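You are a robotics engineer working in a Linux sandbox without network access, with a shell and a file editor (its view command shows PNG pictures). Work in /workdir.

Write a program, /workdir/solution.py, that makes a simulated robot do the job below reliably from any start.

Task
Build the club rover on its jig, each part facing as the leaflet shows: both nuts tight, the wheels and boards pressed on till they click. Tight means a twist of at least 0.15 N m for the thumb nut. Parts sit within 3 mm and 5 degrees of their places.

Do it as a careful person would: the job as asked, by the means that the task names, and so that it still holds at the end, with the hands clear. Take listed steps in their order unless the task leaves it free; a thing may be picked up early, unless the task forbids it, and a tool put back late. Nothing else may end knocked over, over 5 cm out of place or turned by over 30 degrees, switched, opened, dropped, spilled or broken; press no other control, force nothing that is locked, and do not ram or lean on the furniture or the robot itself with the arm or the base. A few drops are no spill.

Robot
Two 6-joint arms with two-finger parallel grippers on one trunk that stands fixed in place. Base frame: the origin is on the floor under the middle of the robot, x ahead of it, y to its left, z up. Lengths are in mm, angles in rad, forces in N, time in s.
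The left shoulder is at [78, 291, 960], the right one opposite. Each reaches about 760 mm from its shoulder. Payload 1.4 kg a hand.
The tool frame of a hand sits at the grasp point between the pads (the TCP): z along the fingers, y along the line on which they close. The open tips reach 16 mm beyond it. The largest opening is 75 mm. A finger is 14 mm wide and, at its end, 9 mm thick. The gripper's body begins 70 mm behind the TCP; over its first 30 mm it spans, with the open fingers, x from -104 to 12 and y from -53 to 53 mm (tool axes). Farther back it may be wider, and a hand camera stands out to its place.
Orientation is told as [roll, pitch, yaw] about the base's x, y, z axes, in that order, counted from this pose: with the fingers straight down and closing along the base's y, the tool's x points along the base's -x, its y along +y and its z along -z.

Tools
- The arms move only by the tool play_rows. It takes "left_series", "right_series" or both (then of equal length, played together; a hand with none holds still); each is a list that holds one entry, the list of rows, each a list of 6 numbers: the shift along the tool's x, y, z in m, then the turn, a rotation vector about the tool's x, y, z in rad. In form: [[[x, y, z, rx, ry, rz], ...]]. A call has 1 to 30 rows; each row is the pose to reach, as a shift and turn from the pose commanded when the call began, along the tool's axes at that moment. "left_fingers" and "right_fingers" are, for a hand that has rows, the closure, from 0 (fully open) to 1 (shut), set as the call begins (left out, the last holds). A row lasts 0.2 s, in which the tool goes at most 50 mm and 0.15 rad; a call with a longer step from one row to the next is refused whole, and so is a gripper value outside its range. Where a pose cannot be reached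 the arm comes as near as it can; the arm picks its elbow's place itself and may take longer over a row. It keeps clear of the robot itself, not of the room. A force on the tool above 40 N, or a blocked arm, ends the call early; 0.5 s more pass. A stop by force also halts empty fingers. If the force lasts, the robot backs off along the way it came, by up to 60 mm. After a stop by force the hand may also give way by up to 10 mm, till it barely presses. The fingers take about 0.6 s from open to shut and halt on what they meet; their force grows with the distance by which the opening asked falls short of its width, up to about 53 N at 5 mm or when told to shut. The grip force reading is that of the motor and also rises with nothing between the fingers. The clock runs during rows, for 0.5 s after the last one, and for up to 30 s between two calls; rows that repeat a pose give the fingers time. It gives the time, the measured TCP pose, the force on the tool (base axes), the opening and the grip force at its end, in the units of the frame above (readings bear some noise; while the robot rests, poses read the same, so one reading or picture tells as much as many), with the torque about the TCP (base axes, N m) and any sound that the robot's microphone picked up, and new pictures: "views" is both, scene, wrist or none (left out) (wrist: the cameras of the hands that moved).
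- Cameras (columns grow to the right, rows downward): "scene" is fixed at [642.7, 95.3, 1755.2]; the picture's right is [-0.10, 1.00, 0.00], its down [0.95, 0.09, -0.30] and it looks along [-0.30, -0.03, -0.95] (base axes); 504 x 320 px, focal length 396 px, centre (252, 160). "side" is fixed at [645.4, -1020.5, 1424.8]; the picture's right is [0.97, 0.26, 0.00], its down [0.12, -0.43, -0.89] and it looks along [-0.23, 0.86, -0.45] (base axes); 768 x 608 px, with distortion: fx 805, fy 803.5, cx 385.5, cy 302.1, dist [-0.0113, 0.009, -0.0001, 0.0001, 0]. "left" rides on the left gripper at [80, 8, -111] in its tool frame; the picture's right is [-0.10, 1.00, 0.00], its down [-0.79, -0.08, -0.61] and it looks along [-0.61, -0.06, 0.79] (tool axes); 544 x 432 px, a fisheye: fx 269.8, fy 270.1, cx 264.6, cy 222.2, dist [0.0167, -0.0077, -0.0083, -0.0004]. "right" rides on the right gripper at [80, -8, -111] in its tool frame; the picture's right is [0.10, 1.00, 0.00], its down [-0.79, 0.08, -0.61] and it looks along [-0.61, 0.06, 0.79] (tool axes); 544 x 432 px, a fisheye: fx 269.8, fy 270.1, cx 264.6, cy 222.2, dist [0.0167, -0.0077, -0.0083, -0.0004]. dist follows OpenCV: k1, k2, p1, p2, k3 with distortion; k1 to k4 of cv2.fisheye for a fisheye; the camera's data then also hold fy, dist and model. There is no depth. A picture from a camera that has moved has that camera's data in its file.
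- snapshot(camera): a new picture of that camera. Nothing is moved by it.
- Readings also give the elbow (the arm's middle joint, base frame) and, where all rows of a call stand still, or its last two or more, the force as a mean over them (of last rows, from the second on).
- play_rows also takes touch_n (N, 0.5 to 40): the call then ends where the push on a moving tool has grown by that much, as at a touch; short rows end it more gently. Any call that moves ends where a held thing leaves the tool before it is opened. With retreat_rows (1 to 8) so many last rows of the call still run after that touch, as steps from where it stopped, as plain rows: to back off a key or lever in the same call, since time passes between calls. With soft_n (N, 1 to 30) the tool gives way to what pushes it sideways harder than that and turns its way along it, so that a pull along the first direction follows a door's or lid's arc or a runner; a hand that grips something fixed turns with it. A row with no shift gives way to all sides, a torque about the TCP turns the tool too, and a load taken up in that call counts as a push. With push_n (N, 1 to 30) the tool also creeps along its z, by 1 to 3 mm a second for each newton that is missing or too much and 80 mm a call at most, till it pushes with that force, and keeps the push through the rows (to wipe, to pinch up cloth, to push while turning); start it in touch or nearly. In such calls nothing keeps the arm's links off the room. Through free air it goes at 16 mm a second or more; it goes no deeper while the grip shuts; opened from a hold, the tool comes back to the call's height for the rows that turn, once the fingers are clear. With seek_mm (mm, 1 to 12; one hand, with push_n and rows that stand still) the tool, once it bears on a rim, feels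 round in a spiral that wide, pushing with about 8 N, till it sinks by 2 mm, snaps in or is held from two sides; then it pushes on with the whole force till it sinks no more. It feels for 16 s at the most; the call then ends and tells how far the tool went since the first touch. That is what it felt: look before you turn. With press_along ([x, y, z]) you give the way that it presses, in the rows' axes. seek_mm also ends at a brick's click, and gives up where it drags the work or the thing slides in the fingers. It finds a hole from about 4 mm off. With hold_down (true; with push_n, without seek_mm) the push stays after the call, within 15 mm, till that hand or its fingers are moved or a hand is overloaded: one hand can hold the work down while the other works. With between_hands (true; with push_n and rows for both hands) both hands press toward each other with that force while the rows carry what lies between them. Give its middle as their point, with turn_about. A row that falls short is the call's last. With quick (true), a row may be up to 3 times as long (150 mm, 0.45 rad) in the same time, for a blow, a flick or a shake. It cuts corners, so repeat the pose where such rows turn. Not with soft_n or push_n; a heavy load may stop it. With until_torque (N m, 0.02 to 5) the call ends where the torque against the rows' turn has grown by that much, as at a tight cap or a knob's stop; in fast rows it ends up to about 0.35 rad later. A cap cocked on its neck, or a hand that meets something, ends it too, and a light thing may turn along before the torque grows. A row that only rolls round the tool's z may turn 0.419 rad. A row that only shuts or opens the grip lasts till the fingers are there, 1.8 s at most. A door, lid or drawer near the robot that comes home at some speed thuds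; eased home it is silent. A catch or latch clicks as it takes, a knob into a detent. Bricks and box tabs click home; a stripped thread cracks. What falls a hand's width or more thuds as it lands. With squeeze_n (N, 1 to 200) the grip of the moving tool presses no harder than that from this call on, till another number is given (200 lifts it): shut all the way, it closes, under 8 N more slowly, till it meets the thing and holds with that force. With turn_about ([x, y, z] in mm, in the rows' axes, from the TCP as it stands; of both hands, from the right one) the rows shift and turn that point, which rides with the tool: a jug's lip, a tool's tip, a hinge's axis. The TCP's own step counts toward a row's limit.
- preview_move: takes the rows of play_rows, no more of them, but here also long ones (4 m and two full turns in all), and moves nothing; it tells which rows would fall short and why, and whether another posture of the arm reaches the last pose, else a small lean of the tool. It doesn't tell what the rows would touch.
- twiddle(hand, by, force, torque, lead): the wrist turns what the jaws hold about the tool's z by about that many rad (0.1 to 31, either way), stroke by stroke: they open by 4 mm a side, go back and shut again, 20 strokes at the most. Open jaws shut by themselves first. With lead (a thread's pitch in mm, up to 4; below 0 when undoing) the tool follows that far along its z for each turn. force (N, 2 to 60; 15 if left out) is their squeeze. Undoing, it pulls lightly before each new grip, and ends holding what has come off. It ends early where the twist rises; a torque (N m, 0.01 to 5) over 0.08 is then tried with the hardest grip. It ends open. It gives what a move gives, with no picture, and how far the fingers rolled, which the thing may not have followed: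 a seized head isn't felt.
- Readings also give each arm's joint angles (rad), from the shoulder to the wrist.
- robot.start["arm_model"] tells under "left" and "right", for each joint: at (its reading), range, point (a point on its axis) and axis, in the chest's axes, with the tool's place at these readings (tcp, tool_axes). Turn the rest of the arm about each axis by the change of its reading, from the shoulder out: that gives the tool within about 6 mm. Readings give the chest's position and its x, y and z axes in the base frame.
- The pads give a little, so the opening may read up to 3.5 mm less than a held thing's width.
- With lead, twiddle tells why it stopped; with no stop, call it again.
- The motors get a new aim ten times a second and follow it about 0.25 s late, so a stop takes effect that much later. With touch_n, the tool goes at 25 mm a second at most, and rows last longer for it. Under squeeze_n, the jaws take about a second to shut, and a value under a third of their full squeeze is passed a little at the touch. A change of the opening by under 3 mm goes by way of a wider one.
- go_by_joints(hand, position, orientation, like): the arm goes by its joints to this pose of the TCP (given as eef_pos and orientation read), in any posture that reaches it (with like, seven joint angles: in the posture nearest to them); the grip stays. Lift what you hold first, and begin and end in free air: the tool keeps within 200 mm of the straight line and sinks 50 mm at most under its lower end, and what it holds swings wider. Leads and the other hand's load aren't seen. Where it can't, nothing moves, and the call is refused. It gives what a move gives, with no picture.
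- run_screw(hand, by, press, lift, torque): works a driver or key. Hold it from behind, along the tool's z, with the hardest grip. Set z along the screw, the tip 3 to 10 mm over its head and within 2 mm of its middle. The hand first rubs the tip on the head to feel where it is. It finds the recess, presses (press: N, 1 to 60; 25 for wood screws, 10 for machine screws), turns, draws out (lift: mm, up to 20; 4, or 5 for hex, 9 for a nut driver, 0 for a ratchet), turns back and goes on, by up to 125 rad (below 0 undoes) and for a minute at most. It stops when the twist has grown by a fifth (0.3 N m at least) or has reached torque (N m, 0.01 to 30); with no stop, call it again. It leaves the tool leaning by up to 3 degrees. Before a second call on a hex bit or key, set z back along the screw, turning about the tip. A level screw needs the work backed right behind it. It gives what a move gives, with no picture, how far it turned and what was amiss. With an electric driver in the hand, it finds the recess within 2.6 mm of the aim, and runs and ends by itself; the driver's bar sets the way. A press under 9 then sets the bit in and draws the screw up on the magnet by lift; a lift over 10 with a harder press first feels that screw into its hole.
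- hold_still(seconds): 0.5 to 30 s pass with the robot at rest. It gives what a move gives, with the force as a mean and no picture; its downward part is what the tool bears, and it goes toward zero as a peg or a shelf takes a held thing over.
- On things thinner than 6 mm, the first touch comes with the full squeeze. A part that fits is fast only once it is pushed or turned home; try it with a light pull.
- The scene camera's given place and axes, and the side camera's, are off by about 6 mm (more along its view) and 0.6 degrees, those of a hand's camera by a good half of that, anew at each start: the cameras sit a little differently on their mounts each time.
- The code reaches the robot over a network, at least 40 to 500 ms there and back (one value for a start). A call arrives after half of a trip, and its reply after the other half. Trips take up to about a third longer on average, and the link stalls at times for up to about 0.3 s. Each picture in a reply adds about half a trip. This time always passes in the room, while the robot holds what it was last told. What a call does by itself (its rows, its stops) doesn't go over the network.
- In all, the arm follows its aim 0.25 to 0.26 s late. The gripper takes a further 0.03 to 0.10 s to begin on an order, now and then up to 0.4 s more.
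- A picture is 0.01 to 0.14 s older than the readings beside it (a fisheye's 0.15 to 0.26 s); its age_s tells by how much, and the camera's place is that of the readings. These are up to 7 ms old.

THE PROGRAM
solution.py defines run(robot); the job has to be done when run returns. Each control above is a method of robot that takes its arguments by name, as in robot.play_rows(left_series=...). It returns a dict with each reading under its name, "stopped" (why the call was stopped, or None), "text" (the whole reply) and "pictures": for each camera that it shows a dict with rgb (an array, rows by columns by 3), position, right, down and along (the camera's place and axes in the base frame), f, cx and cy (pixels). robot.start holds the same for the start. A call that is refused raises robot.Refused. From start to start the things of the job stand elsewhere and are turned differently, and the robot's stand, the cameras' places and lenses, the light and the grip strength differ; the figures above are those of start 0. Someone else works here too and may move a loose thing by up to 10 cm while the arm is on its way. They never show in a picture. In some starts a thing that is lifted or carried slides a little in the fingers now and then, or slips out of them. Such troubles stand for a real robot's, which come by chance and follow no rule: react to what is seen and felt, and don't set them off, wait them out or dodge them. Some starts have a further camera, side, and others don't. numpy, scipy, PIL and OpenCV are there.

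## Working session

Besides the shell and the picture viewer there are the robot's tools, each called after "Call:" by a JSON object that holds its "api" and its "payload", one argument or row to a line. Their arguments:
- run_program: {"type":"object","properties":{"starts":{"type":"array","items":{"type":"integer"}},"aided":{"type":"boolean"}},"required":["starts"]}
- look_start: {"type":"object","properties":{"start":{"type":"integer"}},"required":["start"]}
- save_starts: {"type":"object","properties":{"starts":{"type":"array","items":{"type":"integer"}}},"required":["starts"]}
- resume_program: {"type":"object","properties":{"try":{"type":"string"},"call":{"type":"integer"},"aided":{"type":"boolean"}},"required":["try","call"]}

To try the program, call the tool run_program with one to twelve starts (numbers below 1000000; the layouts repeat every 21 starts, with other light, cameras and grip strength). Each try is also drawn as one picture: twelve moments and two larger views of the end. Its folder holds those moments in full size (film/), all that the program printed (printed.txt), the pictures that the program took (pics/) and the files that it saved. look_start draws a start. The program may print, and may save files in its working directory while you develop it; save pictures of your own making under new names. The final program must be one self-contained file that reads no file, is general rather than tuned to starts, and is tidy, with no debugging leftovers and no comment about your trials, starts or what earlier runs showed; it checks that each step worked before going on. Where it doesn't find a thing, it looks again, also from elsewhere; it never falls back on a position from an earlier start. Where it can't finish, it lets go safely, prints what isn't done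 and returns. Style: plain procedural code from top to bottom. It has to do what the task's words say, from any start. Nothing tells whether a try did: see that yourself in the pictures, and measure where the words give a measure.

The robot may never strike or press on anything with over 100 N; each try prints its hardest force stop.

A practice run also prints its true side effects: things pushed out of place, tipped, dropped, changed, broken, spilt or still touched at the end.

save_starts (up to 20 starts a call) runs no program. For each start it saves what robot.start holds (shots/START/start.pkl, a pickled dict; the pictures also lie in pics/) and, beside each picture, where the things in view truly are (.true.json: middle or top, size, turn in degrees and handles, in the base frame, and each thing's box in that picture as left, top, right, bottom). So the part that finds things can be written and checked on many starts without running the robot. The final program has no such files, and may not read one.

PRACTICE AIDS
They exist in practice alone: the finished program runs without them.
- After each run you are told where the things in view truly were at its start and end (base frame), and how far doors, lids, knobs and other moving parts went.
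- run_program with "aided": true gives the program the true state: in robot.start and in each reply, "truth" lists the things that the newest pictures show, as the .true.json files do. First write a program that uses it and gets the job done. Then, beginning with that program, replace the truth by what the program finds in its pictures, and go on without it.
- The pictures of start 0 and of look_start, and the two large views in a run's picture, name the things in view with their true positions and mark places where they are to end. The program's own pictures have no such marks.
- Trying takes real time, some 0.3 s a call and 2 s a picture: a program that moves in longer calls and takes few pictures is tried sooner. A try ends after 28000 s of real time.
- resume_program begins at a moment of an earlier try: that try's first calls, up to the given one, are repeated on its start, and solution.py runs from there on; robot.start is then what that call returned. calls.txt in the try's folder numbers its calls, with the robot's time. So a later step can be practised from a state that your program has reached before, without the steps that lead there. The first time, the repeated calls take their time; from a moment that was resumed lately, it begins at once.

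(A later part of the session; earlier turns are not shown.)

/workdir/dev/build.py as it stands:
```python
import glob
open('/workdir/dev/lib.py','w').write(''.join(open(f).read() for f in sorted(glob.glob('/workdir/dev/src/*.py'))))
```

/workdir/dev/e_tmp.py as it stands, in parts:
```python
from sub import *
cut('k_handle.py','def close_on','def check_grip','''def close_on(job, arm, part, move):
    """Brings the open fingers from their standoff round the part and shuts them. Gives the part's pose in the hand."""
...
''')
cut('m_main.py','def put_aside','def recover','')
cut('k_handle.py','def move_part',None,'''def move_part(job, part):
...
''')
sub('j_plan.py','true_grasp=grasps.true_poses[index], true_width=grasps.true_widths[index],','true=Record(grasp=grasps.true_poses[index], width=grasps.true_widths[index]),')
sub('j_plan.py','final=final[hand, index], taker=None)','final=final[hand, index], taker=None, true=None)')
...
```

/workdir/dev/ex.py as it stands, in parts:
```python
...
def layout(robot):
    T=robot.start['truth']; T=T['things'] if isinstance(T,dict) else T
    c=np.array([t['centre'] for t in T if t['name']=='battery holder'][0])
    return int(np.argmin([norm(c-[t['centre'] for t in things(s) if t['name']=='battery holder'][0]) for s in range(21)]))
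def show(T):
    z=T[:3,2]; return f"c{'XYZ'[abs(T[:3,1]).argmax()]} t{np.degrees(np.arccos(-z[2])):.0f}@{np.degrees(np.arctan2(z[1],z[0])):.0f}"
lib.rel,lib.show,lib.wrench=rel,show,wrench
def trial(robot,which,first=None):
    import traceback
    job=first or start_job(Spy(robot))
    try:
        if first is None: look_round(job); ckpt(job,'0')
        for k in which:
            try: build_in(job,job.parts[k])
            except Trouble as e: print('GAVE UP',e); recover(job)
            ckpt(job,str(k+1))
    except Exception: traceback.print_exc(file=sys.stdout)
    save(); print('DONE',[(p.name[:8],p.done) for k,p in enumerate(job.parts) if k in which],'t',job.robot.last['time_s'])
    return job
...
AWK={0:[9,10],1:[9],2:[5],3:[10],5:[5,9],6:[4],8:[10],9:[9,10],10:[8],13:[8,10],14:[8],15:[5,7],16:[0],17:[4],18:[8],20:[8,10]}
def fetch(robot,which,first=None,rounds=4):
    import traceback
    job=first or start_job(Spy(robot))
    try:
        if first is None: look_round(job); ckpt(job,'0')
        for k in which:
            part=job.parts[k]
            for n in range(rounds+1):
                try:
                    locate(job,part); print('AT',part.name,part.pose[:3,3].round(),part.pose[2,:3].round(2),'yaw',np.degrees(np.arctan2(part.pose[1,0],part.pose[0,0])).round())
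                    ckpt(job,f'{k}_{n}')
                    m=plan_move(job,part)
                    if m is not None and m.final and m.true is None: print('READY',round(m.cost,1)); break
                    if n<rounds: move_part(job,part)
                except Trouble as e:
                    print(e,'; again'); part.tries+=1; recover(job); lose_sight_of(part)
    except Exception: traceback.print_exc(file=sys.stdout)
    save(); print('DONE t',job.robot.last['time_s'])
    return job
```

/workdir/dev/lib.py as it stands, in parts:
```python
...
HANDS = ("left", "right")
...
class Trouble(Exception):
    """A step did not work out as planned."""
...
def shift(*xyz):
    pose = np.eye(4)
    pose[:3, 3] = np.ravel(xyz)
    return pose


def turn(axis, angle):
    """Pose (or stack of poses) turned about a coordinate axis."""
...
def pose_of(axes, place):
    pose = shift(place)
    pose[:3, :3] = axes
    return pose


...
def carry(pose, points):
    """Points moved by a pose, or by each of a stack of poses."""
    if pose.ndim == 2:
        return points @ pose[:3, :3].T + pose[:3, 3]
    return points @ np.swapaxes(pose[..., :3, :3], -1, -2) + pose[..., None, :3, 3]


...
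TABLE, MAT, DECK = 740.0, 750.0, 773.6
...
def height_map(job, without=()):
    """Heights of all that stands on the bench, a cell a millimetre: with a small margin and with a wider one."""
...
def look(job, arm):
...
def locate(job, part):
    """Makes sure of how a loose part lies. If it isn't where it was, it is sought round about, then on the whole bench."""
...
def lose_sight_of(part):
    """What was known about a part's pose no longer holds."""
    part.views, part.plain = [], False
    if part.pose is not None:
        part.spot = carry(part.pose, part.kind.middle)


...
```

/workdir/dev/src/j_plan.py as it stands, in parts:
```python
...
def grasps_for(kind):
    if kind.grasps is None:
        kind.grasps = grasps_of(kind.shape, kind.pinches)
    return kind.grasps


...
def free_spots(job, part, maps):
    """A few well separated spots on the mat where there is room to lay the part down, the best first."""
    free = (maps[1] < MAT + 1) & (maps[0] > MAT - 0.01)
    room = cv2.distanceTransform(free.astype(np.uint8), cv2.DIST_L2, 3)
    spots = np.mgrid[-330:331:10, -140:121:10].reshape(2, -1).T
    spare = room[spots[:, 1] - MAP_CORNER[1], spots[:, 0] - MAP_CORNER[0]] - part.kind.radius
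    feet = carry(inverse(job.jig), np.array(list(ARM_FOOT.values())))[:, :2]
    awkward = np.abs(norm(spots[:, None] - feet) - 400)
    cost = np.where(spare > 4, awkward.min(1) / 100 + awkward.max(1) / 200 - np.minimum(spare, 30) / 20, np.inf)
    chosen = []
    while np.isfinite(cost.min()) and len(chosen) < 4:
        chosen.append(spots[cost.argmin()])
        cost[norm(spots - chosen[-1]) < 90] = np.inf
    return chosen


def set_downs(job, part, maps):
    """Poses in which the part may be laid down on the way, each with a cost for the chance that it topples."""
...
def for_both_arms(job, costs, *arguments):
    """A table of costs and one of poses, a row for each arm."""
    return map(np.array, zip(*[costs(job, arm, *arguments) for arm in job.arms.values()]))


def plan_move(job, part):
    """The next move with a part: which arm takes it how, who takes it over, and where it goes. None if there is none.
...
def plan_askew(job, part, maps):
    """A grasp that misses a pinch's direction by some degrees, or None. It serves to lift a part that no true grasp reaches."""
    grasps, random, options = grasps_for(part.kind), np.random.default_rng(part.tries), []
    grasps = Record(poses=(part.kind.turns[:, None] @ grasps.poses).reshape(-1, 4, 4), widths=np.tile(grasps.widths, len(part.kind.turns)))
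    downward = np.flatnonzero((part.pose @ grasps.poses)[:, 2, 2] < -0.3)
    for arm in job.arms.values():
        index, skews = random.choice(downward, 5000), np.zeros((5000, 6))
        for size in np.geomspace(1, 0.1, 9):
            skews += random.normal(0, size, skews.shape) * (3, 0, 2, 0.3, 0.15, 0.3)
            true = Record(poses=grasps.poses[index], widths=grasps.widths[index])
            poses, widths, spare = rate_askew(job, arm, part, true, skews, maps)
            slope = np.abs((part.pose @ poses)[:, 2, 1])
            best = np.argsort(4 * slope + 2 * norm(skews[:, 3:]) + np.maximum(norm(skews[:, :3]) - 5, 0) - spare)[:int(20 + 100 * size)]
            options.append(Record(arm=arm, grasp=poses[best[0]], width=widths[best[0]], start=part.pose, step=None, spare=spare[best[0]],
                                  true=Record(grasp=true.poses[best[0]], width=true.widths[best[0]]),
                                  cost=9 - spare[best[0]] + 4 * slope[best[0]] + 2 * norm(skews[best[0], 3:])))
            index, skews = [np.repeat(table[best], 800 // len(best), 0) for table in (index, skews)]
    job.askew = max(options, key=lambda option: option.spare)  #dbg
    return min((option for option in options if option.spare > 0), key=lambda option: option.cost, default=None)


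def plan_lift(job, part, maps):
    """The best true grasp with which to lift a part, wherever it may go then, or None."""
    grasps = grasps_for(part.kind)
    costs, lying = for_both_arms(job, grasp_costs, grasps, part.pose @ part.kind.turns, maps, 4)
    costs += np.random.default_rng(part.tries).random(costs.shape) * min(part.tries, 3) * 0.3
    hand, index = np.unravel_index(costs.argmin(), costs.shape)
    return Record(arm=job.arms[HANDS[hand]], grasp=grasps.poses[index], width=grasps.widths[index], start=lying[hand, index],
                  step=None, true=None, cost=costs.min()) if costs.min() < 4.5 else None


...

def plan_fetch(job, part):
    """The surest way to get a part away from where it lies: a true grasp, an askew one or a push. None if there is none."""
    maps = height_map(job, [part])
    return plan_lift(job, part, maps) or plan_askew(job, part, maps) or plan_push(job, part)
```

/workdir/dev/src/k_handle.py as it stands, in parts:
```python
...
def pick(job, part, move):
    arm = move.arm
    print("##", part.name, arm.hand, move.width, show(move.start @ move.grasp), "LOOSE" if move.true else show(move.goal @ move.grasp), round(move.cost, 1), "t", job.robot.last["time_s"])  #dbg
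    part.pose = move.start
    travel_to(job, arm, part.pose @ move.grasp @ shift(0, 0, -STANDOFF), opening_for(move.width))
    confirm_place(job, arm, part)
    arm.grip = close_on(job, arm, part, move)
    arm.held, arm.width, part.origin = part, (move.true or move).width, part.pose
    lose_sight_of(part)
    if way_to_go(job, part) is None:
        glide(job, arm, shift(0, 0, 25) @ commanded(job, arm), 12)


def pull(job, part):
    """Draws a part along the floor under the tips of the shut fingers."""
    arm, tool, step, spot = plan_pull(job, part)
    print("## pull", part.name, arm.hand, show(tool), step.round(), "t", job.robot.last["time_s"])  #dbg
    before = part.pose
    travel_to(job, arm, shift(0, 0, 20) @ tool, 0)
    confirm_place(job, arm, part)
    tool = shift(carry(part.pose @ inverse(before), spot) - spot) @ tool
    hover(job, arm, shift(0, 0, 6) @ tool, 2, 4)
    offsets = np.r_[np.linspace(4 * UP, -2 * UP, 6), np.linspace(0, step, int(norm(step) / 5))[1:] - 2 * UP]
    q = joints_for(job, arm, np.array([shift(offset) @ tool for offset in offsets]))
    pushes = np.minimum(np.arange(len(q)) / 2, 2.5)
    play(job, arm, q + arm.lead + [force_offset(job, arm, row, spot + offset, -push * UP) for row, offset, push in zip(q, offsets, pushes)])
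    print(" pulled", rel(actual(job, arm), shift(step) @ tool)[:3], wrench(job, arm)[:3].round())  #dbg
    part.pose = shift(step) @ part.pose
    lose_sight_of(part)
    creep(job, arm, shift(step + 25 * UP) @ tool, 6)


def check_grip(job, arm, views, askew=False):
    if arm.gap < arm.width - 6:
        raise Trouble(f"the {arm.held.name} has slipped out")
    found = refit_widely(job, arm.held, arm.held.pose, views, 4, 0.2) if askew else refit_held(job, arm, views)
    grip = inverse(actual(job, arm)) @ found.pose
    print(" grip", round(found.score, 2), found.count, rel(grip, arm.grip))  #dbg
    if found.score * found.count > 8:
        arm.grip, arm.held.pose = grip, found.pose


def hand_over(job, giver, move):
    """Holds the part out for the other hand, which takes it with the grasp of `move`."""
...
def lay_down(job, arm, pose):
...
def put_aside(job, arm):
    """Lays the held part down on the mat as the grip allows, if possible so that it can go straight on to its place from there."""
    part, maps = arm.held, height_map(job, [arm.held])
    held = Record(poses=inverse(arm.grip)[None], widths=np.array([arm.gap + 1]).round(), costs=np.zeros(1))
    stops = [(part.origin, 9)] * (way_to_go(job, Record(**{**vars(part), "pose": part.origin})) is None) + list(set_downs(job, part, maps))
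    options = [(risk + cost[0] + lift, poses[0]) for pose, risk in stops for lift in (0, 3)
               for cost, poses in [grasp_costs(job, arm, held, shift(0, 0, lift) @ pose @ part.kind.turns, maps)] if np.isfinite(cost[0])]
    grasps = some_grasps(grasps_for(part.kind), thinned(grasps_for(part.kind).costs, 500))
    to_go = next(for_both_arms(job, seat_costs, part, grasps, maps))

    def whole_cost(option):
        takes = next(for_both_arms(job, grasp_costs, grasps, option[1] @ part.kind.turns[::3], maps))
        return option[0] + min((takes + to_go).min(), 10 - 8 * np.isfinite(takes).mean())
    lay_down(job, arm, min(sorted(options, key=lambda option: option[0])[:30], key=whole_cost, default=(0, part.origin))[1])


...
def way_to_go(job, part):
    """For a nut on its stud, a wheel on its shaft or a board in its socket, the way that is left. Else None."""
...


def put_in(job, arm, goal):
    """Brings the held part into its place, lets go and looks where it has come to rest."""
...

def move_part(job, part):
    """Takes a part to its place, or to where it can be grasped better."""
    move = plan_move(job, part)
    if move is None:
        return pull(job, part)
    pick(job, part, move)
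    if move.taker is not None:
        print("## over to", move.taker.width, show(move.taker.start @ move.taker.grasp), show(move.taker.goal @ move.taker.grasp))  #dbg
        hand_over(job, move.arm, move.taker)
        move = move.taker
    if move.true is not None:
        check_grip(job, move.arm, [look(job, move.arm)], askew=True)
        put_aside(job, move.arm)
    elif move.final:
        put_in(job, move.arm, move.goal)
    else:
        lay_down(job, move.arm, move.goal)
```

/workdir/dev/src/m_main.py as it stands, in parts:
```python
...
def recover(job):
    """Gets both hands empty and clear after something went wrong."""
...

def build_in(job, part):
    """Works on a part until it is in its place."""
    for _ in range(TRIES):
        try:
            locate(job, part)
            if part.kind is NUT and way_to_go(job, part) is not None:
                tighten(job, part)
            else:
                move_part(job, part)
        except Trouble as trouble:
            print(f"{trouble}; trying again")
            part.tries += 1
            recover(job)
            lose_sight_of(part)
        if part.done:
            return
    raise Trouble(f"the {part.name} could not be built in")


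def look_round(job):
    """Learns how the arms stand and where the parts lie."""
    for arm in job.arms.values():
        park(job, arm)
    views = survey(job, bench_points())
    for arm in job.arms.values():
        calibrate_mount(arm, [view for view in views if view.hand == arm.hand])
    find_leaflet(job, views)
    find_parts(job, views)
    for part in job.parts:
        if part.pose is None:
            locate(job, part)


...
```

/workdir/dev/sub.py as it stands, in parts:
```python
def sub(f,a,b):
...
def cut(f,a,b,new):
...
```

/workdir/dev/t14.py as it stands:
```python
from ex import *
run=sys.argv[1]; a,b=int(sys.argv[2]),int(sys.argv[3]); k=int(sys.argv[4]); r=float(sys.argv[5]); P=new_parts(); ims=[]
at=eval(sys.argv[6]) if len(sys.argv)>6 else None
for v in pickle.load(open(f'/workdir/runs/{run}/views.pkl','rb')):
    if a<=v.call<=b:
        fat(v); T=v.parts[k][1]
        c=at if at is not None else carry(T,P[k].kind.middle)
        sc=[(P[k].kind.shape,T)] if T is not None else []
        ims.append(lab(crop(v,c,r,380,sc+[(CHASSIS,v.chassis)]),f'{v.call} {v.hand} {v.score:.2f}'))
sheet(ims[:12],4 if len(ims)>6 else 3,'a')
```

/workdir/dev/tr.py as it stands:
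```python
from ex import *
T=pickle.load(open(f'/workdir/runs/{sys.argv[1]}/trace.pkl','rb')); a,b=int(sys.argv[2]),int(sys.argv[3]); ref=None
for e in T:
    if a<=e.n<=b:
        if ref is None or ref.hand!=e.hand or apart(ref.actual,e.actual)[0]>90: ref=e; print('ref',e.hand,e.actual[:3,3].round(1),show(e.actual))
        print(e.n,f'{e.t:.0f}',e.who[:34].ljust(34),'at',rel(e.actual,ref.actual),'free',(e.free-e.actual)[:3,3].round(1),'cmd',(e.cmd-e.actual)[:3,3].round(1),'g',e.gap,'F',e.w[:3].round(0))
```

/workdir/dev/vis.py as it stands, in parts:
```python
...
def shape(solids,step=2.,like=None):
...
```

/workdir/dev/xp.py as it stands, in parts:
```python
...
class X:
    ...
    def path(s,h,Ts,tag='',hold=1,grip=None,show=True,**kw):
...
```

```bash
cd /workdir/dev; export OMP_NUM_THREADS=1 OPENBLAS_NUM_THREADS=1; cp src/j_plan.py j_plan_push.bak
cat > ed.py <<'E'
from sub import *
cut('j_plan.py','def plan_lift(',None,'''def plan_fetch(job, part):
    """The surest grasp, true or else askew, to lift a part from where it lies, wherever it may go then. None if there is none."""
    maps, grasps = height_map(job, [part]), grasps_for(part.kind)
    costs, lying = for_both_arms(job, grasp_costs, grasps, part.pose @ part.kind.turns, maps, 4)
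    costs += np.random.default_rng(part.tries).random(costs.shape) * min(part.tries, 3) * 0.3
    hand, index = np.unravel_index(costs.argmin(), costs.shape)
    if costs.min() > 4.5:
        return plan_askew(job, part, maps)
    return Record(arm=job.arms[HANDS[hand]], grasp=grasps.poses[index], width=grasps.widths[index], start=lying[hand, index],
                  true=None, cost=costs.min())
''')
sub('j_plan.py','start=part.pose, step=None, spare','start=part.pose, spare')
sub('j_plan.py','option.spare > 0)','option.spare > -2)')
sub('j_plan.py','''    cost = np.where(spare > 4, awkward''','''    spare[(np.abs(spots[:, 0]) < 130 + part.kind.radius) & (spots[:, 1] > 25 - part.kind.radius)] = 0
    cost = np.where(spare > 4, awkward''')
sub('j_plan.py','''where there is room to lay the part down, the best first."""''','''where there is room to lay the part down, out of the wheels' way, the best first."""''')
cut('k_handle.py','def pull(','def check_grip(','')
sub('k_handle.py','''"LOOSE" if move.true else show(move.goal @ move.grasp)''','''f"LOOSE {move.spare:.1f}" if move.true else show(move.goal @ move.grasp) if hasattr(move, "goal") else "LIFT"''')
sub('k_handle.py','''    stops = [(part.origin, 9)] * (way_to_go(job, Record(**{**vars(part), "pose": part.origin})) is None) + list(set_downs(job, part, maps))
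''','''    as_it_lay = pose_of(part.origin[:3, :3], -part.origin[:3, :3] @ part.kind.middle)
    as_it_lay[2, 3] += MAT - carry(as_it_lay, part.kind.shape.corners)[:, 2].min()
    stops = [(shift(*spot, 0) @ turn(2, yaw) @ as_it_lay, 9) for spot in free_spots(job, part, maps) for yaw in np.arange(12) * np.pi / 6]
    stops += set_downs(job, part, maps)
''')
cut('k_handle.py','def move_part(',None,'''def fetch(job, part, move):
    """Takes a part from an awkward place to the open mat."""
    if move is None:
        raise Trouble(f"no hand can get at the {part.name}")
    pick(job, part, move)
    check_grip(job, move.arm, [look(job, move.arm)], askew=move.true is not None)
    put_aside(job, move.arm)


def move_part(job, part):
    """Takes a part to its place, or to where it can be grasped better."""
    move = plan_move(job, part)
    if move is None:
        return fetch(job, part, plan_fetch(job, part))
    pick(job, part, move)
    if move.taker is not None:
        print("## over to", move.taker.width, show(move.taker.start @ move.taker.grasp), show(move.taker.goal @ move.taker.grasp))  #dbg
        hand_over(job, move.arm, move.taker)
        move = move.taker
    if move.final:
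        put_in(job, move.arm, move.goal)
    else:
        lay_down(job, move.arm, move.goal)
''')
sub('m_main.py','''def look_round(''','''def barred_later(job, number):
    """Whether a part is harder to get at once the parts before it are built in than it is now."""
    built = [Record(**{**vars(part), "pose": part.home}) for part in job.parts[:number]]
    later = plan_fetch(Record(**{**vars(job), "parts": built + job.parts[number:]}), job.parts[number])
    now = plan_fetch(job, job.parts[number]) if later is None or later.true is not None else None
    return now is not None and (later is None or now.cost < later.cost - 0.5)


def fetch_early(job):
    """Takes to the open mat those parts which the half-built rover would bar the hands from."""
    for number, part in enumerate(job.parts):
        for _ in range(3):
            try:
                if part.pose is None or not barred_later(job, number):
                    break
                locate(job, part)
                fetch(job, part, plan_fetch(job, part))
            except Trouble as trouble:
                set_back(job, part, trouble)


def look_round(''')
sub('m_main.py','''            print(f"{trouble}; trying again")
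            part.tries += 1
            recover(job)
            lose_sight_of(part)
''','''            set_back(job, part, trouble)
''')
sub('m_main.py','''def build_in(''','''def set_back(job, part, trouble):
    print(f"{trouble}; trying again")
    part.tries += 1
    recover(job)
    lose_sight_of(part)


def build_in(''')
sub('m_main.py','''        look_round(job)
        for part''','''        look_round(job)
        fetch_early(job)
        for part''')
E
python3 ed.py; python3 build.py
sed -i "s/^def fetch(robot/def fetchx(robot/; s/if first is None: look_round(job); ckpt(job,'0')/if first is None: look_round(job); ckpt(job,'0'); early and fetch_early(job); ckpt(job,'E')/; s/^def trial(robot,which,first=None)/def trial(robot,which,first=None,early=True)/; s/def fetchx(robot,which,first=None,rounds=4)/def fetchx(robot,which,first=None,rounds=4,early=True)/" ex.py
sed -i "s/    if getattr(m,'step',None).*//" pl.py
cat > ../solution.py <<'E'
import sys; sys.path.insert(0,'/workdir/dev')
from ex import *
def run(robot):
    import contextlib
    with open('log.txt','w') as f, contextlib.redirect_stdout(f):
        fetchx(robot,AWK[layout(robot)],rounds=3)
E
cat > lg.sh <<'E'
for r in /workdir/runs/$1*; do echo == $(basename $r); cut -c1-${2:-230} $r/log.txt | grep -v -E '^CKPT|^ find' ; done
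E
```

```text
(no output)
```

Call:
{"api": "run_program", "payload": {
  "starts": [216,227,219,223,230,210],
  "aided": true
}}

```text
start 216: the program ran to its end; ended at 154 s after 66 calls; force stops 0; side effects: none; picture: runs/042_start216/film.png
truly, at the start (base frame, mm): battery holder middle [554.0, 268.0, 757.0], turned -10.0 degrees; gear motor middle [556.0, 132.0, 761.0], turned 39.0 degrees; gear motor middle [335.0, -90.0, 761.0], turned 50.0 degrees; motor clamp middle [626.0, 208.0, 762.0], turned -135.0 degrees; thumb nut middle [619.0, 95.0, 757.0], turned 94.0 degrees; thumb nut middle [774.0, 225.0, 747.0], turned 104.0 degrees; drive wheel middle [657.0, 36.0, 778.0], turned 135.0 degrees; drive wheel middle [431.0, -191.0, 778.0], turned -45.0 degrees; controller board middle [259.0, -43.0, 756.0], turned -28.0 degrees; line sensor middle [377.0, -339.0, 762.0], turned -21.0 degrees; sonar module middle [474.0, -152.0, 758.0], turned 38.0 degrees; rover chassis middle [499.0, -32.0, 787.0], turned -135.0 degrees; green work board middle [492.0, -25.0, 757.0], turned -135.0 degrees; knurled nut middle [264.0, -399.0, 757.0], turned 135.0 degrees; rover leaflet middle [669.0, -257.0, 873.0], turned -133.0 degrees
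truly, at the end (base frame, mm): battery holder middle [554.0, 268.0, 757.0], turned -10.0 degrees; gear motor middle [556.0, 132.0, 761.0], turned 39.0 degrees; gear motor middle [335.0, -90.0, 761.0], turned 50.0 degrees; motor clamp middle [626.0, 208.0, 762.0], turned -135.0 degrees; thumb nut middle [619.0, 95.0, 757.0], turned 94.0 degrees; thumb nut middle [774.0, 225.0, 747.0], turned 104.0 degrees; drive wheel middle [657.0, 36.0, 778.0], turned 135.0 degrees; drive wheel middle [431.0, -191.0, 778.0], turned -45.0 degrees; controller board middle [259.0, -43.0, 756.0], turned -28.0 degrees; line sensor middle [377.0, -339.0, 762.0], turned -21.0 degrees; sonar module middle [474.0, -152.0, 758.0], turned 38.0 degrees; red banana plug middle [834.0, 170.0, 746.0], turned 49.0 degrees; red banana plug middle [863.0, 198.0, 746.0], turned 72.0 degrees; yellow banana plug middle [880.0, 215.0, 746.0], turned -140.0 degrees; rover leaflet middle [669.0, -257.0, 873.0], turned -133.0 degrees; yellow banana plug middle [908.0, 243.0, 746.0], turned 46.0 degrees

start 227: the program ran to its end; ended at 160 s after 54 calls; force stops 0; side effects: none; picture: runs/042_start227/film.png
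truly, at the start (base frame, mm): battery holder middle [728.0, 178.0, 761.0], turned 95.0 degrees; gear motor middle [486.0, 132.0, 761.0], turned 36.0 degrees; gear motor middle [264.0, -90.0, 761.0], turned 53.0 degrees; motor clamp middle [556.0, 208.0, 762.0], turned -135.0 degrees; thumb nut middle [481.0, 49.0, 757.0], turned 172.0 degrees; thumb nut middle [698.0, 13.0, 747.0], turned -151.0 degrees; drive wheel middle [587.0, 36.0, 778.0], turned 135.0 degrees; drive wheel middle [360.0, -191.0, 778.0], turned -45.0 degrees; controller board middle [485.0, -164.0, 762.0], turned 7.0 degrees; line sensor middle [347.0, -322.0, 762.0], turned -4.0 degrees; sonar module middle [292.0, -12.0, 758.0], turned 6.0 degrees; rover chassis middle [428.0, -32.0, 787.0], turned -135.0 degrees; green work board middle [421.0, -25.0, 757.0], turned -135.0 degrees; knurled nut middle [194.0, -399.0, 757.0], turned 135.0 degrees; rover leaflet middle [630.0, -234.0, 873.0], turned -135.0 degrees
truly, at the end (base frame, mm): battery holder middle [728.0, 178.0, 761.0], turned 95.0 degrees; gear motor middle [486.0, 132.0, 761.0], turned 36.0 degrees; gear motor middle [264.0, -90.0, 761.0], turned 53.0 degrees; motor clamp middle [556.0, 208.0, 762.0], turned -135.0 degrees; thumb nut middle [481.0, 49.0, 757.0], turned 172.0 degrees; thumb nut middle [352.0, -110.0, 757.0], turned 157.0 degrees; drive wheel middle [587.0, 36.0, 778.0], turned 135.0 degrees; drive wheel middle [360.0, -191.0, 778.0], turned -45.0 degrees; controller board middle [485.0, -164.0, 762.0], turned 7.0 degrees; line sensor middle [347.0, -322.0, 762.0], turned -4.0 degrees; sonar module middle [292.0, -12.0, 758.0], turned 6.0 degrees; rover chassis middle [428.0, -32.0, 787.0], turned -135.0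 degrees; green work board middle [421.0, -25.0, 757.0], turned -135.0 degrees; rover leaflet middle [630.0, -234.0, 873.0], turned -135.0 degrees; knurled nut middle [194.0, -399.0, 757.0], turned 135.0 degrees; class computer middle [213.0, -552.0, 777.0], turned -45.0 degrees
truly, parts that move: brown mailer right front ear turns from 90 (shut) to 0 (open) degrees: -0 at the start, -0 to -0 on the way, -0 at the end

start 219: the program ran to its end; ended at 253 s after 111 calls; force stops 0; side effects: none; picture: runs/042_start219/film.png
truly, at the start (base frame, mm): battery holder middle [389.0, 327.0, 760.0], turned -82.0 degrees; gear motor middle [451.0, 237.0, 761.0], turned 84.0 degrees; gear motor middle [451.0, -77.0, 761.0], turned 96.0 degrees; motor clamp middle [446.0, 340.0, 762.0], turned -90.0 degrees; thumb nut middle [630.0, 336.0, 757.0], turned -175.0 degrees; thumb nut middle [572.0, 408.0, 757.0], turned -152.0 degrees; drive wheel middle [590.0, 240.0, 778.0], turned 180.0 degrees; drive wheel middle [590.0, -80.0, 778.0], turned 0.0 degrees; controller board middle [478.0, -257.0, 762.0], turned -166.0 degrees; line sensor middle [341.0, 87.0, 751.0], turned 74.0 degrees; sonar module middle [656.0, 5.0, 758.0], turned 124.0 degrees; knurled nut middle [619.0, -345.0, 757.0], turned -180.0 degrees
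truly, at the end (base frame, mm): battery holder middle [389.0, 327.0, 760.0], turned -82.0 degrees; gear motor middle [451.0, 237.0, 761.0], turned 84.0 degrees; gear motor middle [451.0, -77.0, 761.0], turned 96.0 degrees; motor clamp middle [446.0, 340.0, 762.0], turned -90.0 degrees; thumb nut middle [630.0, 336.0, 757.0], turned -175.0 degrees; thumb nut middle [572.0, 408.0, 757.0], turned -152.0 degrees; drive wheel middle [590.0, 240.0, 778.0], turned 180.0 degrees; drive wheel middle [590.0, -80.0, 778.0], turned 0.0 degrees; controller board middle [478.0, -257.0, 762.0], turned -166.0 degrees; line sensor middle [542.0, 322.0, 762.0], turned -60.0 degrees; sonar module middle [401.0, -23.0, 758.0], turned 120.0 degrees; green work board middle [516.0, 80.0, 757.0], turned -90.0 degrees; rover chassis middle [525.0, 80.0, 787.0], turned -90.0 degrees; knurled nut middle [619.0, -345.0, 757.0], turned -180.0 degrees; rover leaflet middle [802.0, 23.0, 873.0], turned -87.0 degrees

start 223: the program ran to its end; ended at 219 s after 76 calls; force stops 0; side effects: none; picture: runs/042_start223/film.png
truly, at the start (base frame, mm): battery holder middle [355.0, 348.0, 758.0], turned 108.0 degrees; gear motor middle [451.0, 236.0, 761.0], turned 85.0 degrees; gear motor middle [450.0, -77.0, 761.0], turned 94.0 degrees; motor clamp middle [446.0, 340.0, 762.0], turned -90.0 degrees; thumb nut middle [493.0, 466.0, 747.0], turned 164.0 degrees; thumb nut middle [383.0, 173.0, 757.0], turned 158.0 degrees; drive wheel middle [590.0, 240.0, 778.0], turned 180.0 degrees; drive wheel middle [590.0, -80.0, 778.0], turned 0.0 degrees; controller board middle [655.0, -26.0, 762.0], turned 10.0 degrees; line sensor middle [521.0, -266.0, 762.0],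 turned 27.0 degrees; sonar module middle [659.0, 65.0, 758.0], turned 117.0 degrees; rover chassis middle [525.0, 80.0, 787.0], turned -90.0 degrees; knurled nut middle [619.0, -345.0, 757.0], turned 180.0 degrees; green work board middle [516.0, 80.0, 757.0], turned -90.0 degrees
truly, at the end (base frame, mm): battery holder middle [355.0, 348.0, 758.0], turned 108.0 degrees; gear motor middle [451.0, 236.0, 761.0], turned 87.0 degrees; gear motor middle [450.0, -77.0, 761.0], turned 93.0 degrees; motor clamp middle [446.0, 340.0, 762.0], turned -90.0 degrees; thumb nut middle [493.0, 466.0, 747.0], turned 164.0 degrees; thumb nut middle [383.0, 173.0, 757.0], turned 158.0 degrees; drive wheel middle [590.0, 240.0, 778.0], turned 180.0 degrees; drive wheel middle [590.0, -80.0, 778.0], turned 0.0 degrees; controller board middle [518.0, 67.0, 786.0], turned 141.0 degrees; line sensor middle [521.0, -266.0, 762.0], turned 27.0 degrees; sonar module middle [403.0, -22.0, 758.0], turned 120.0 degrees; green work board middle [516.0, 80.0, 757.0], turned -90.0 degrees; rover chassis middle [525.0, 80.0, 787.0], turned -90.0 degrees; knurled nut middle [619.0, -345.0, 757.0], turned 180.0 degrees

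start 230: the program ran to its end; ended at 175 s after 76 calls; force stops 0; side effects: none; picture: runs/042_start230/film.png
truly, at the start (base frame, mm): battery holder middle [272.0, 105.0, 760.0], turned 123.0 degrees; gear motor middle [363.0, 132.0, 761.0], turned 131.0 degrees; gear motor middle [585.0, -89.0, 761.0], turned 139.0 degrees; motor clamp middle [287.0, 202.0, 762.0], turned -45.0 degrees; thumb nut middle [294.0, 332.0, 757.0], turned -28.0 degrees; thumb nut middle [443.0, 145.0, 757.0], turned 173.0 degrees; drive wheel middle [459.0, 233.0, 778.0], turned -135.0 degrees; drive wheel middle [686.0, 7.0, 778.0], turned 45.0 degrees; controller board middle [769.0, -157.0, 766.0], turned -91.0 degrees; line sensor middle [697.0, -224.0, 762.0], turned -117.0 degrees; sonar module middle [437.0, -2.0, 758.0], turned 169.0 degrees; red banana plug middle [325.0, 410.0, 746.0], turned 139.0 degrees; red banana plug middle [297.0, 438.0, 746.0], turned 162.0 degrees; rover chassis middle [527.0, 74.0, 787.0], turned -45.0 degrees; yellow banana plug middle [280.0, 455.0, 746.0], turned -50.0 degrees; green work board middle [520.0, 68.0, 757.0], turned -45.0 degrees
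truly, at the end (base frame, mm): battery holder middle [272.0, 105.0, 760.0], turned 123.0 degrees; gear motor middle [363.0, 132.0, 761.0], turned 132.0 degrees; gear motor middle [585.0, -89.0, 761.0], turned 138.0 degrees; motor clamp middle [287.0, 202.0, 762.0], turned -45.0 degrees; thumb nut middle [294.0, 332.0, 757.0], turned -28.0 degrees; thumb nut middle [443.0, 145.0, 757.0], turned 173.0 degrees; drive wheel middle [459.0, 233.0, 778.0], turned -135.0 degrees; drive wheel middle [686.0, 7.0, 778.0], turned 45.0 degrees; controller board middle [393.0, 36.0, 762.0], turned 45.0 degrees; line sensor middle [697.0, -224.0, 762.0], turned -117.0 degrees; sonar module middle [436.0, -21.0, 758.0], turned 135.0 degrees; rover chassis middle [527.0, 74.0, 787.0], turned -45.0 degrees; green work board middle [520.0, 68.0, 757.0], turned -45.0 degrees; black banana plug middle [235.0, 501.0, 746.0], turned 157.0 degrees; black banana plug middle [207.0, 529.0, 746.0], turned 136.0 degrees; yellow banana plug middle [252.0, 484.0, 746.0], turned 136.0 degrees

start 210: the program ran to its end; ended at 227 s after 95 calls; force stops 0; side effects: none; picture: runs/042_start210/film.png
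truly, at the start (base frame, mm): battery holder middle [312.0, 62.0, 760.0], turned 10.0 degrees; gear motor middle [293.0, 203.0, 761.0], turned 131.0 degrees; gear motor middle [514.0, -18.0, 761.0], turned 139.0 degrees; motor clamp middle [216.0, 273.0, 762.0], turned -45.0 degrees; thumb nut middle [383.0, 204.0, 757.0], turned 180.0 degrees; thumb nut middle [276.0, 371.0, 757.0], turned -17.0 degrees; drive wheel middle [389.0, 304.0, 778.0], turned -135.0 degrees; drive wheel middle [615.0, 77.0, 778.0], turned 45.0 degrees; controller board middle [506.0, -144.0, 756.0], turned -137.0 degrees; line sensor middle [405.0, -60.0, 750.0], turned 138.0 degrees; sonar module middle [641.0, -141.0, 758.0], turned 148.0 degrees; rover chassis middle [456.0, 145.0, 787.0], turned -45.0 degrees; green work board middle [450.0, 139.0, 757.0], turned -45.0 degrees; red banana plug middle [255.0, 481.0, 746.0], turned 139.0 degrees; rover leaflet middle [629.0, 374.0, 873.0], turned -52.0 degrees; red banana plug middle [226.0, 509.0, 746.0], turned 162.0 degrees
truly, at the end (base frame, mm): battery holder middle [312.0, 62.0, 760.0], turned 10.0 degrees; gear motor middle [293.0, 203.0, 761.0], turned 131.0 degrees; gear motor middle [514.0, -18.0, 761.0], turned 139.0 degrees; motor clamp middle [216.0, 273.0, 762.0], turned -45.0 degrees; thumb nut middle [383.0, 204.0, 757.0], turned 180.0 degrees; thumb nut middle [276.0, 371.0, 757.0], turned -17.0 degrees; drive wheel middle [389.0, 304.0, 778.0], turned -135.0 degrees; drive wheel middle [615.0, 77.0, 778.0], turned 45.0 degrees; controller board middle [506.0, -144.0, 756.0], turned -137.0 degrees; line sensor middle [365.0, 373.0, 762.0], turned -75.0 degrees; sonar module middle [443.0, -14.0, 758.0],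 turned -136.0 degrees; green work board middle [450.0, 139.0, 757.0], turned -45.0 degrees; rover chassis middle [456.0, 145.0, 787.0], turned -45.0 degrees; red banana plug middle [255.0, 481.0, 746.0], turned 139.0 degrees; red banana plug middle [226.0, 509.0, 746.0], turned 162.0 degrees; red patch lead middle [346.0, 601.0, 742.0]
```

```bash
bash /workdir/dev/lg.sh 042
```

```text
== 042_start210
leaflet [-50. 185.] -6 3.31 0.33
 closely line sensor [ 109. -183.  751.] [0.48 1.26 3.84]
AT line sensor [ 110. -191.  758.] [-0.07 -0.75  0.65] yaw -177.0
## line sensor right 36.0 cY t20@96 LOOSE 4.5 6.9 t 89.1
 refit 0.43 [0.49 1.51] [-0.   0.  -0.1 -0.1  0.2 -0.1] close [-0.4 -0.6  0.3] gap 33.1 36.0
 grip 0.57 186 [ 2.9  0.9  1.6 -1.3  2.5 -0.1]
 grip 0.5 181 [-0.3  0.1  0.7  0.2 -0.3  0.1]
 closely line sensor [-220.    0.  765.] [0.57 2.61 1.7 ]
AT line sensor [-218.   -5.  768.] [ 0.   -0.58  0.82] yaw -177.0
## line sensor left 36.0 cY t9@140 LOOSE 4.5 5.9 t 142.1
 refit 0.47 [0.43 2.76] [ 0.1  0.1  0.   0.   0.  -0. ] close [-1.   0.4  0.5] gap 32.9 36.0
 grip 0.59 112 [-2.4  1.5  1.   6.2 -2.2  1.9]
 grip 0.62 109 [-0.5  0.1  0.8  0.4  0.5  0. ]
 closely line sensor [-227.   95.  764.] [0.66 3.05 3.14]
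AT line sensor [-227.   97.  774.] [ 0. -0.  1.] yaw -30.0
READY 1.1
AT sonar [333. -68. 762.] [0. 1. 0.] yaw -167.0
## sonar right 26.0 cY t43@15 LOOSE 4.5 4.6 t 183.8
 refit 0.6 [0.61 1.6 ] [ 0.   0.1 -0.1 -0.  -0.  -0. ] close [-0.2 -0.5 -3.7] gap 23.7 26.0
 grip 0.46 202 [ 0.4  0.9  2.6 -0.9 -0.4  1.4]
 grip 0.44 200 [ 0.2 -0.1 -0.8  0.1 -1.1  0.6]
 closely sonar [ 104. -120.  758.] [0.5  2.14 1.65]
AT sonar [  99. -123.  762.] [0. 1. 0.] yaw -91.0
READY 6.1
DONE t 227.0
== 042_start216
leaflet [ 40. 180.] 2 3.02 0.26
 closely left thumb nut [-376.   11.  747.] [0.4  0.78 1.07]
 closely left thumb nut [-376.   13.  749.] [0.4  0.9  1.25]
AT left thumb nut [-376.   12.  750.] [ 0.03  0.27 -0.96] yaw -27.0
## left thumb nut left 26.0 cX t53@124 LOOSE 2.2 8.7 t 93.3
 refit 0.25 [0.17 0.5 ] [-0.3  0.4 -0.2  0.2 -0.7  0.3]the left thumb nut is not where it was ; again
 closely left thumb nut [-376.   12.  750.] [0.25 0.53 1.36]
 closely left thumb nut [-372.    9.  754.] [0.35 1.08 1.26]
AT left thumb nut [-379.   14.  746.] [-0.72  0.63 -0.27] yaw 131.0
no hand can get at the left thumb nut ; again
 closely left thumb nut [-379.   14.  746.] [0.68 1.95 1.45]
AT left thumb nut [-376.   14.  747.] [0. 0. 1.] yaw -101.0
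## left thumb nut left 24.0 cX t53@122 LOOSE 1.8 8.6 t 130.7
 refit 0.6 [0.14 0.11] [-0.  -0.   0.   0.  -0.  -0.9]the left thumb nut is not where it was ; again
 closely left thumb nut [-376.   14.  747.] [0.42 1.55 1.03]
 closely left thumb nut [-373.   11.  749.] [0.56 1.83 1.43]
AT left thumb nut [-376.   12.  746.] [-0.  0.  1.] yaw 88.0
DONE t 153.9
== 042_start219
leaflet [ 65. 175.] 4 3.38 0.29
## sonar right 46.0 cX t45@123 LOOSE 4.5 4.5 t 52.7
 refit 0.46 [0.44 1.2 ] [ 0.1  0.7 -0.3 -0.  -0.   0.4] close [ 0.2  0.7 -0.1] gap 44.2 46.0
 grip 0.47 139 [-6.1  0.2 -0.4  0.3 -2.5 -0.7]
 grip 0.39 142 [ 0.  -0.2  0.3 -0.   0.4  0.6]
 closely line sensor [  -8. -186.  752.] [0.6  3.01 2.61]
AT line sensor [  -9. -195.  758.] [ 0.14 -0.79  0.6 ] yaw 164.0
## line sensor left 34.0 cY t8@-128 LOOSE 4.5 6.0 t 117.0
 refit 0.61 [0.69 3.21] [ 0.1 -0.2  0.   0.7 -0.1 -0.2] close [ 0.4 -1.   0.2] gap 25.8 34.0
 grip 0.46 234 [  2.4   2.7  -5.4 -11.   12.2  -0. ]
 grip 0.58 230 [ 0.1 -0.1 -0.1 -0.1 -0.1 -0. ]
 closely line sensor [-240.   10.  762.] [0.62 2.31 4.44]
AT line sensor [-241.   14.  768.] [-0.   -0.58  0.82] yaw 16.0
## line sensor left 36.0 cY t6@-75 LOOSE 4.5 5.9 t 164.0
 refit 0.57 [0.65 2.29] [ 0.1 -0.2  0.2 -0.  -0.   0. ] close [0.  0.4 0. ] gap 36.1 36.0
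 grip 0.58 105 [-2.3  0.5 -4.8 -0.6 -0.9  0.1]
 grip 0.63 105 [-0.1  0.4  0.6  1.1  1.1 -0.2]
 closely line sensor [-243.    6.  763.] [0.63 2.92 2.65]
AT line sensor [-248.    1.  767.] [-0.   -0.61  0.79] yaw 150.0
## line sensor left 36.0 cY t9@74 LOOSE 4.5 6.1 t 204.3
 refit 0.55 [0.61 2.38] [-0.1 -0.1  0.6 -2.2  1.3  0. ] close [-0.2  1.  -0. ] gap 30.9 36.0
 grip 0.64 193 [ 2.5 -0.3 -1.5  1.2 -0.2 -0.8]
 grip 0.69 196 [ 0.2 -0.2 -0.2 -0.8 -0.2 -0. ]
 closely line sensor [-243.   15.  764.] [0.73 2.88 4.25]
AT line sensor [-243.   17.  774.] [ 0. -0.  1.] yaw 30.0
READY 1.1
 closely sonar [ 102. -123.  761.] [0.53 2.52 1.91]
AT sonar [ 100. -121.  762.] [0. 1. 0.] yaw -150.0
READY 6.3
DONE t 252.6
== 042_start223
leaflet [-55. 185.] -4 4.33 0.47
## controller right 52.0 cX t45@101 LIFT 2.0 t 59.2
 refit 0.47 [0.53 1.59] [ 0.3  0.  -0.1  0.   0.  -0.2] close [-0.6  0.   0.3] gap 51.0 52.0
 grip 0.56 185 [-0.2 -0.   1.3 -0.4 -0.3 -0.5]
 >> 39 ['heard: thud', 'stopped in row 10 (right hand): the held thing left the tool; the commanded pose is now the measured one'] the right arm was stopped: stopped in row 10 (right hand): the held thing left the tool; the comman
## sonar left 24.0 cY t50@35 LOOSE 4.5 4.9 t 109.0
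 refit 0.36 [0.17 0.32] [ 0.   0.2  0.2 -0.   0.   1.7]the sonar is not where it was; trying again
 closely sonar [ 15. 132. 757.] [0.56 1.41 1.53]
## sonar left 38.0 cX t39@46 LOOSE 4.5 5.2 t 161.0
 refit 0.5 [0.5  0.98] [-0.  -0.  -0.1  0.  -0.   0.1] close [ 0.   0.7 -0.1] gap 20.4 38.0
 grip 0.56 144 [-7.5 -1.2 -0.7  1.6 -2.2  3.3]
 grip 0.44 105 [ 1.6  0.  -0.7  0.2  1.7 -0.7]
 closely controller [ 14.  20. 760.] [0.35 2.37 2.2 ]
AT controller [ 13.  -7. 783.] [ 0.02 -0.02 -1.  ] yaw 52.0
READY 7.3
 closely sonar [ 102. -123.  761.] [0.41 2.21 1.66]
AT sonar [ 100. -119.  762.] [0. 1. 0.] yaw -149.0
READY 6.6
DONE t 218.9
== 042_start227
leaflet [ -5. 185.] -2 2.86 0.22
 closely left thumb nut [-223.  157.  746.] [0.65 1.98 1.3 ]
AT left thumb nut [-223.  158.  746.] [0. 0. 1.] yaw -41.0
## left thumb nut left 24.0 cX t54@107 LOOSE 0.5 9.4 t 102.1
 refit 0.67 [0.69 0.64] [ 0.   0.1  0.1 -0.   0.   2. ] close [-0.8  0.5  0. ] gap 22.0 24.0
 grip 0.73 49 [-2.1 -0.1  1.7  0.6 -6.9  0.6]
 grip 0.68 75 [-0.7 -0.4  1.2 -0.1 -3.3  0.2]
 closely left thumb nut [110.   0. 757.] [0.76 2.81 1.46]
AT left thumb nut [110.   1. 756.] [-0.  0.  1.] yaw 93.0
READY 1.2
DONE t 159.7
== 042_start230
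leaflet [ 25. 185.] 2 4.35 0.56
## sonar left 21.0 cY t20@34 LIFT 0.6 t 55.3
 refit 0.52 [0.55 2.14] [-0.1  0.1 -0.  -0.   0.  -0.2] close [ 0.5  0.4 -0.7] gap 19.7 21.0
 grip 0.51 139 [-0.1 -0.4 -0.8 -0.2  0.4  0.5]
 grip 0.52 140 [ 0.5  0.  -0.1 -0.1  1.  -0.1]
 closely controller [336.   7. 766.] [0.5  0.58 1.95]
AT controller [335.   7. 769.] [-0.   -0.28  0.96] yaw -45.0
## controller right 46.0 cY t58@44 LOOSE 4.5 4.6 t 116.8
 refit 0.48 [ 0.37 -0.13] [ 0.2  0.2 -0.1 -0.1 -0.2  0.1] close [ 0.4 -0.1  0.6] gap 43.4 46.0
 grip 0.46 148 [ 0.2  0.1 -0.4 -0.7 -0.7 -1. ]
 grip 0.55 148 [ 0.1 -0.2 -0.2  0.4  0.1  0.2]
 closely controller [ -88. -120.  773.] [0.53 2.02 3.72]
AT controller [ -68. -123.  765.] [-0. -0.  1.] yaw 90.0
READY 1.3
 closely sonar [  -0. -134.  758.] [0.43 1.97 1.87]
AT sonar [   3. -128.  762.] [-0.  1.  0.] yaw 180.0
READY 6.4
DONE t 174.4
```

```bash
cd /workdir/dev; export OMP_NUM_THREADS=1 OPENBLAS_NUM_THREADS=1; grep CKPT ../runs/042_start216/log.txt; python3 t14.py 042_start216 29 70 4 35 "(-376,12,747)"; python3 tr.py 042_start223 33 41
```

```text
CKPT 0 30 t 53.6
CKPT E 30 t 53.6
CKPT 4_0 36 t 93.3
CKPT 4_1 48 t 116.3
CKPT 4_2 54 t 130.7
CKPT 4_3 66 t 153.9
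ref right [106.3 121.  779.7] cX t45@101
34 95 creep<close_on<pick                at [0. 0. 0. 0. 0. 0.] free [ 2.   1.1 -0.9] cmd [ 3.5 -0.  -4.3] g 65.7 F [ 3. -6.  1.]
35 97 creep<hover<close_on               at [ -0.4  10.9 -10.5   0.1   0.   -0.4] free [ 0.6 -0.  -0.3] cmd [ 3.  -0.5 -4.1] g 65.7 F [ 3. -5.  1.]
36 98 stay<close_on<pick                 at [ -0.1  10.6 -11.   -0.2  -0.2  -0.3] free [0.  0.3 0.3] cmd [ 2.7 -0.2 -3.6] g 51.0 F [ 2. -4.  1.]
37 100 follow<glide<pick                  at [ 1.7  6.1  0.1 -1.3 -0.7 -0.3] free [-1.7  4.6 14.3] cmd [ 0.9  4.2 10.3] g 51.0 F [ 3. -5. -2.]
ref right [ 14.6  20.5 899. ] cX t47@99
39 107 travel<travel_to<lay_down          at [0. 0. 0. 0. 0. 0.] free [-2.3 -0.4  3.9] cmd [0. 0. 0.] g 0.0 F [ 3. -2. -1.]
ref left [-457.4 -288.5 1115.6] cY t34@145
40 108 stay<recover<set_back              at [0. 0. 0. 0. 0. 0.] free [-0.1  0.1  0.8] cmd [-0.1  0.4  2.1] g 75.2 F [-0. -0.  0.]
```

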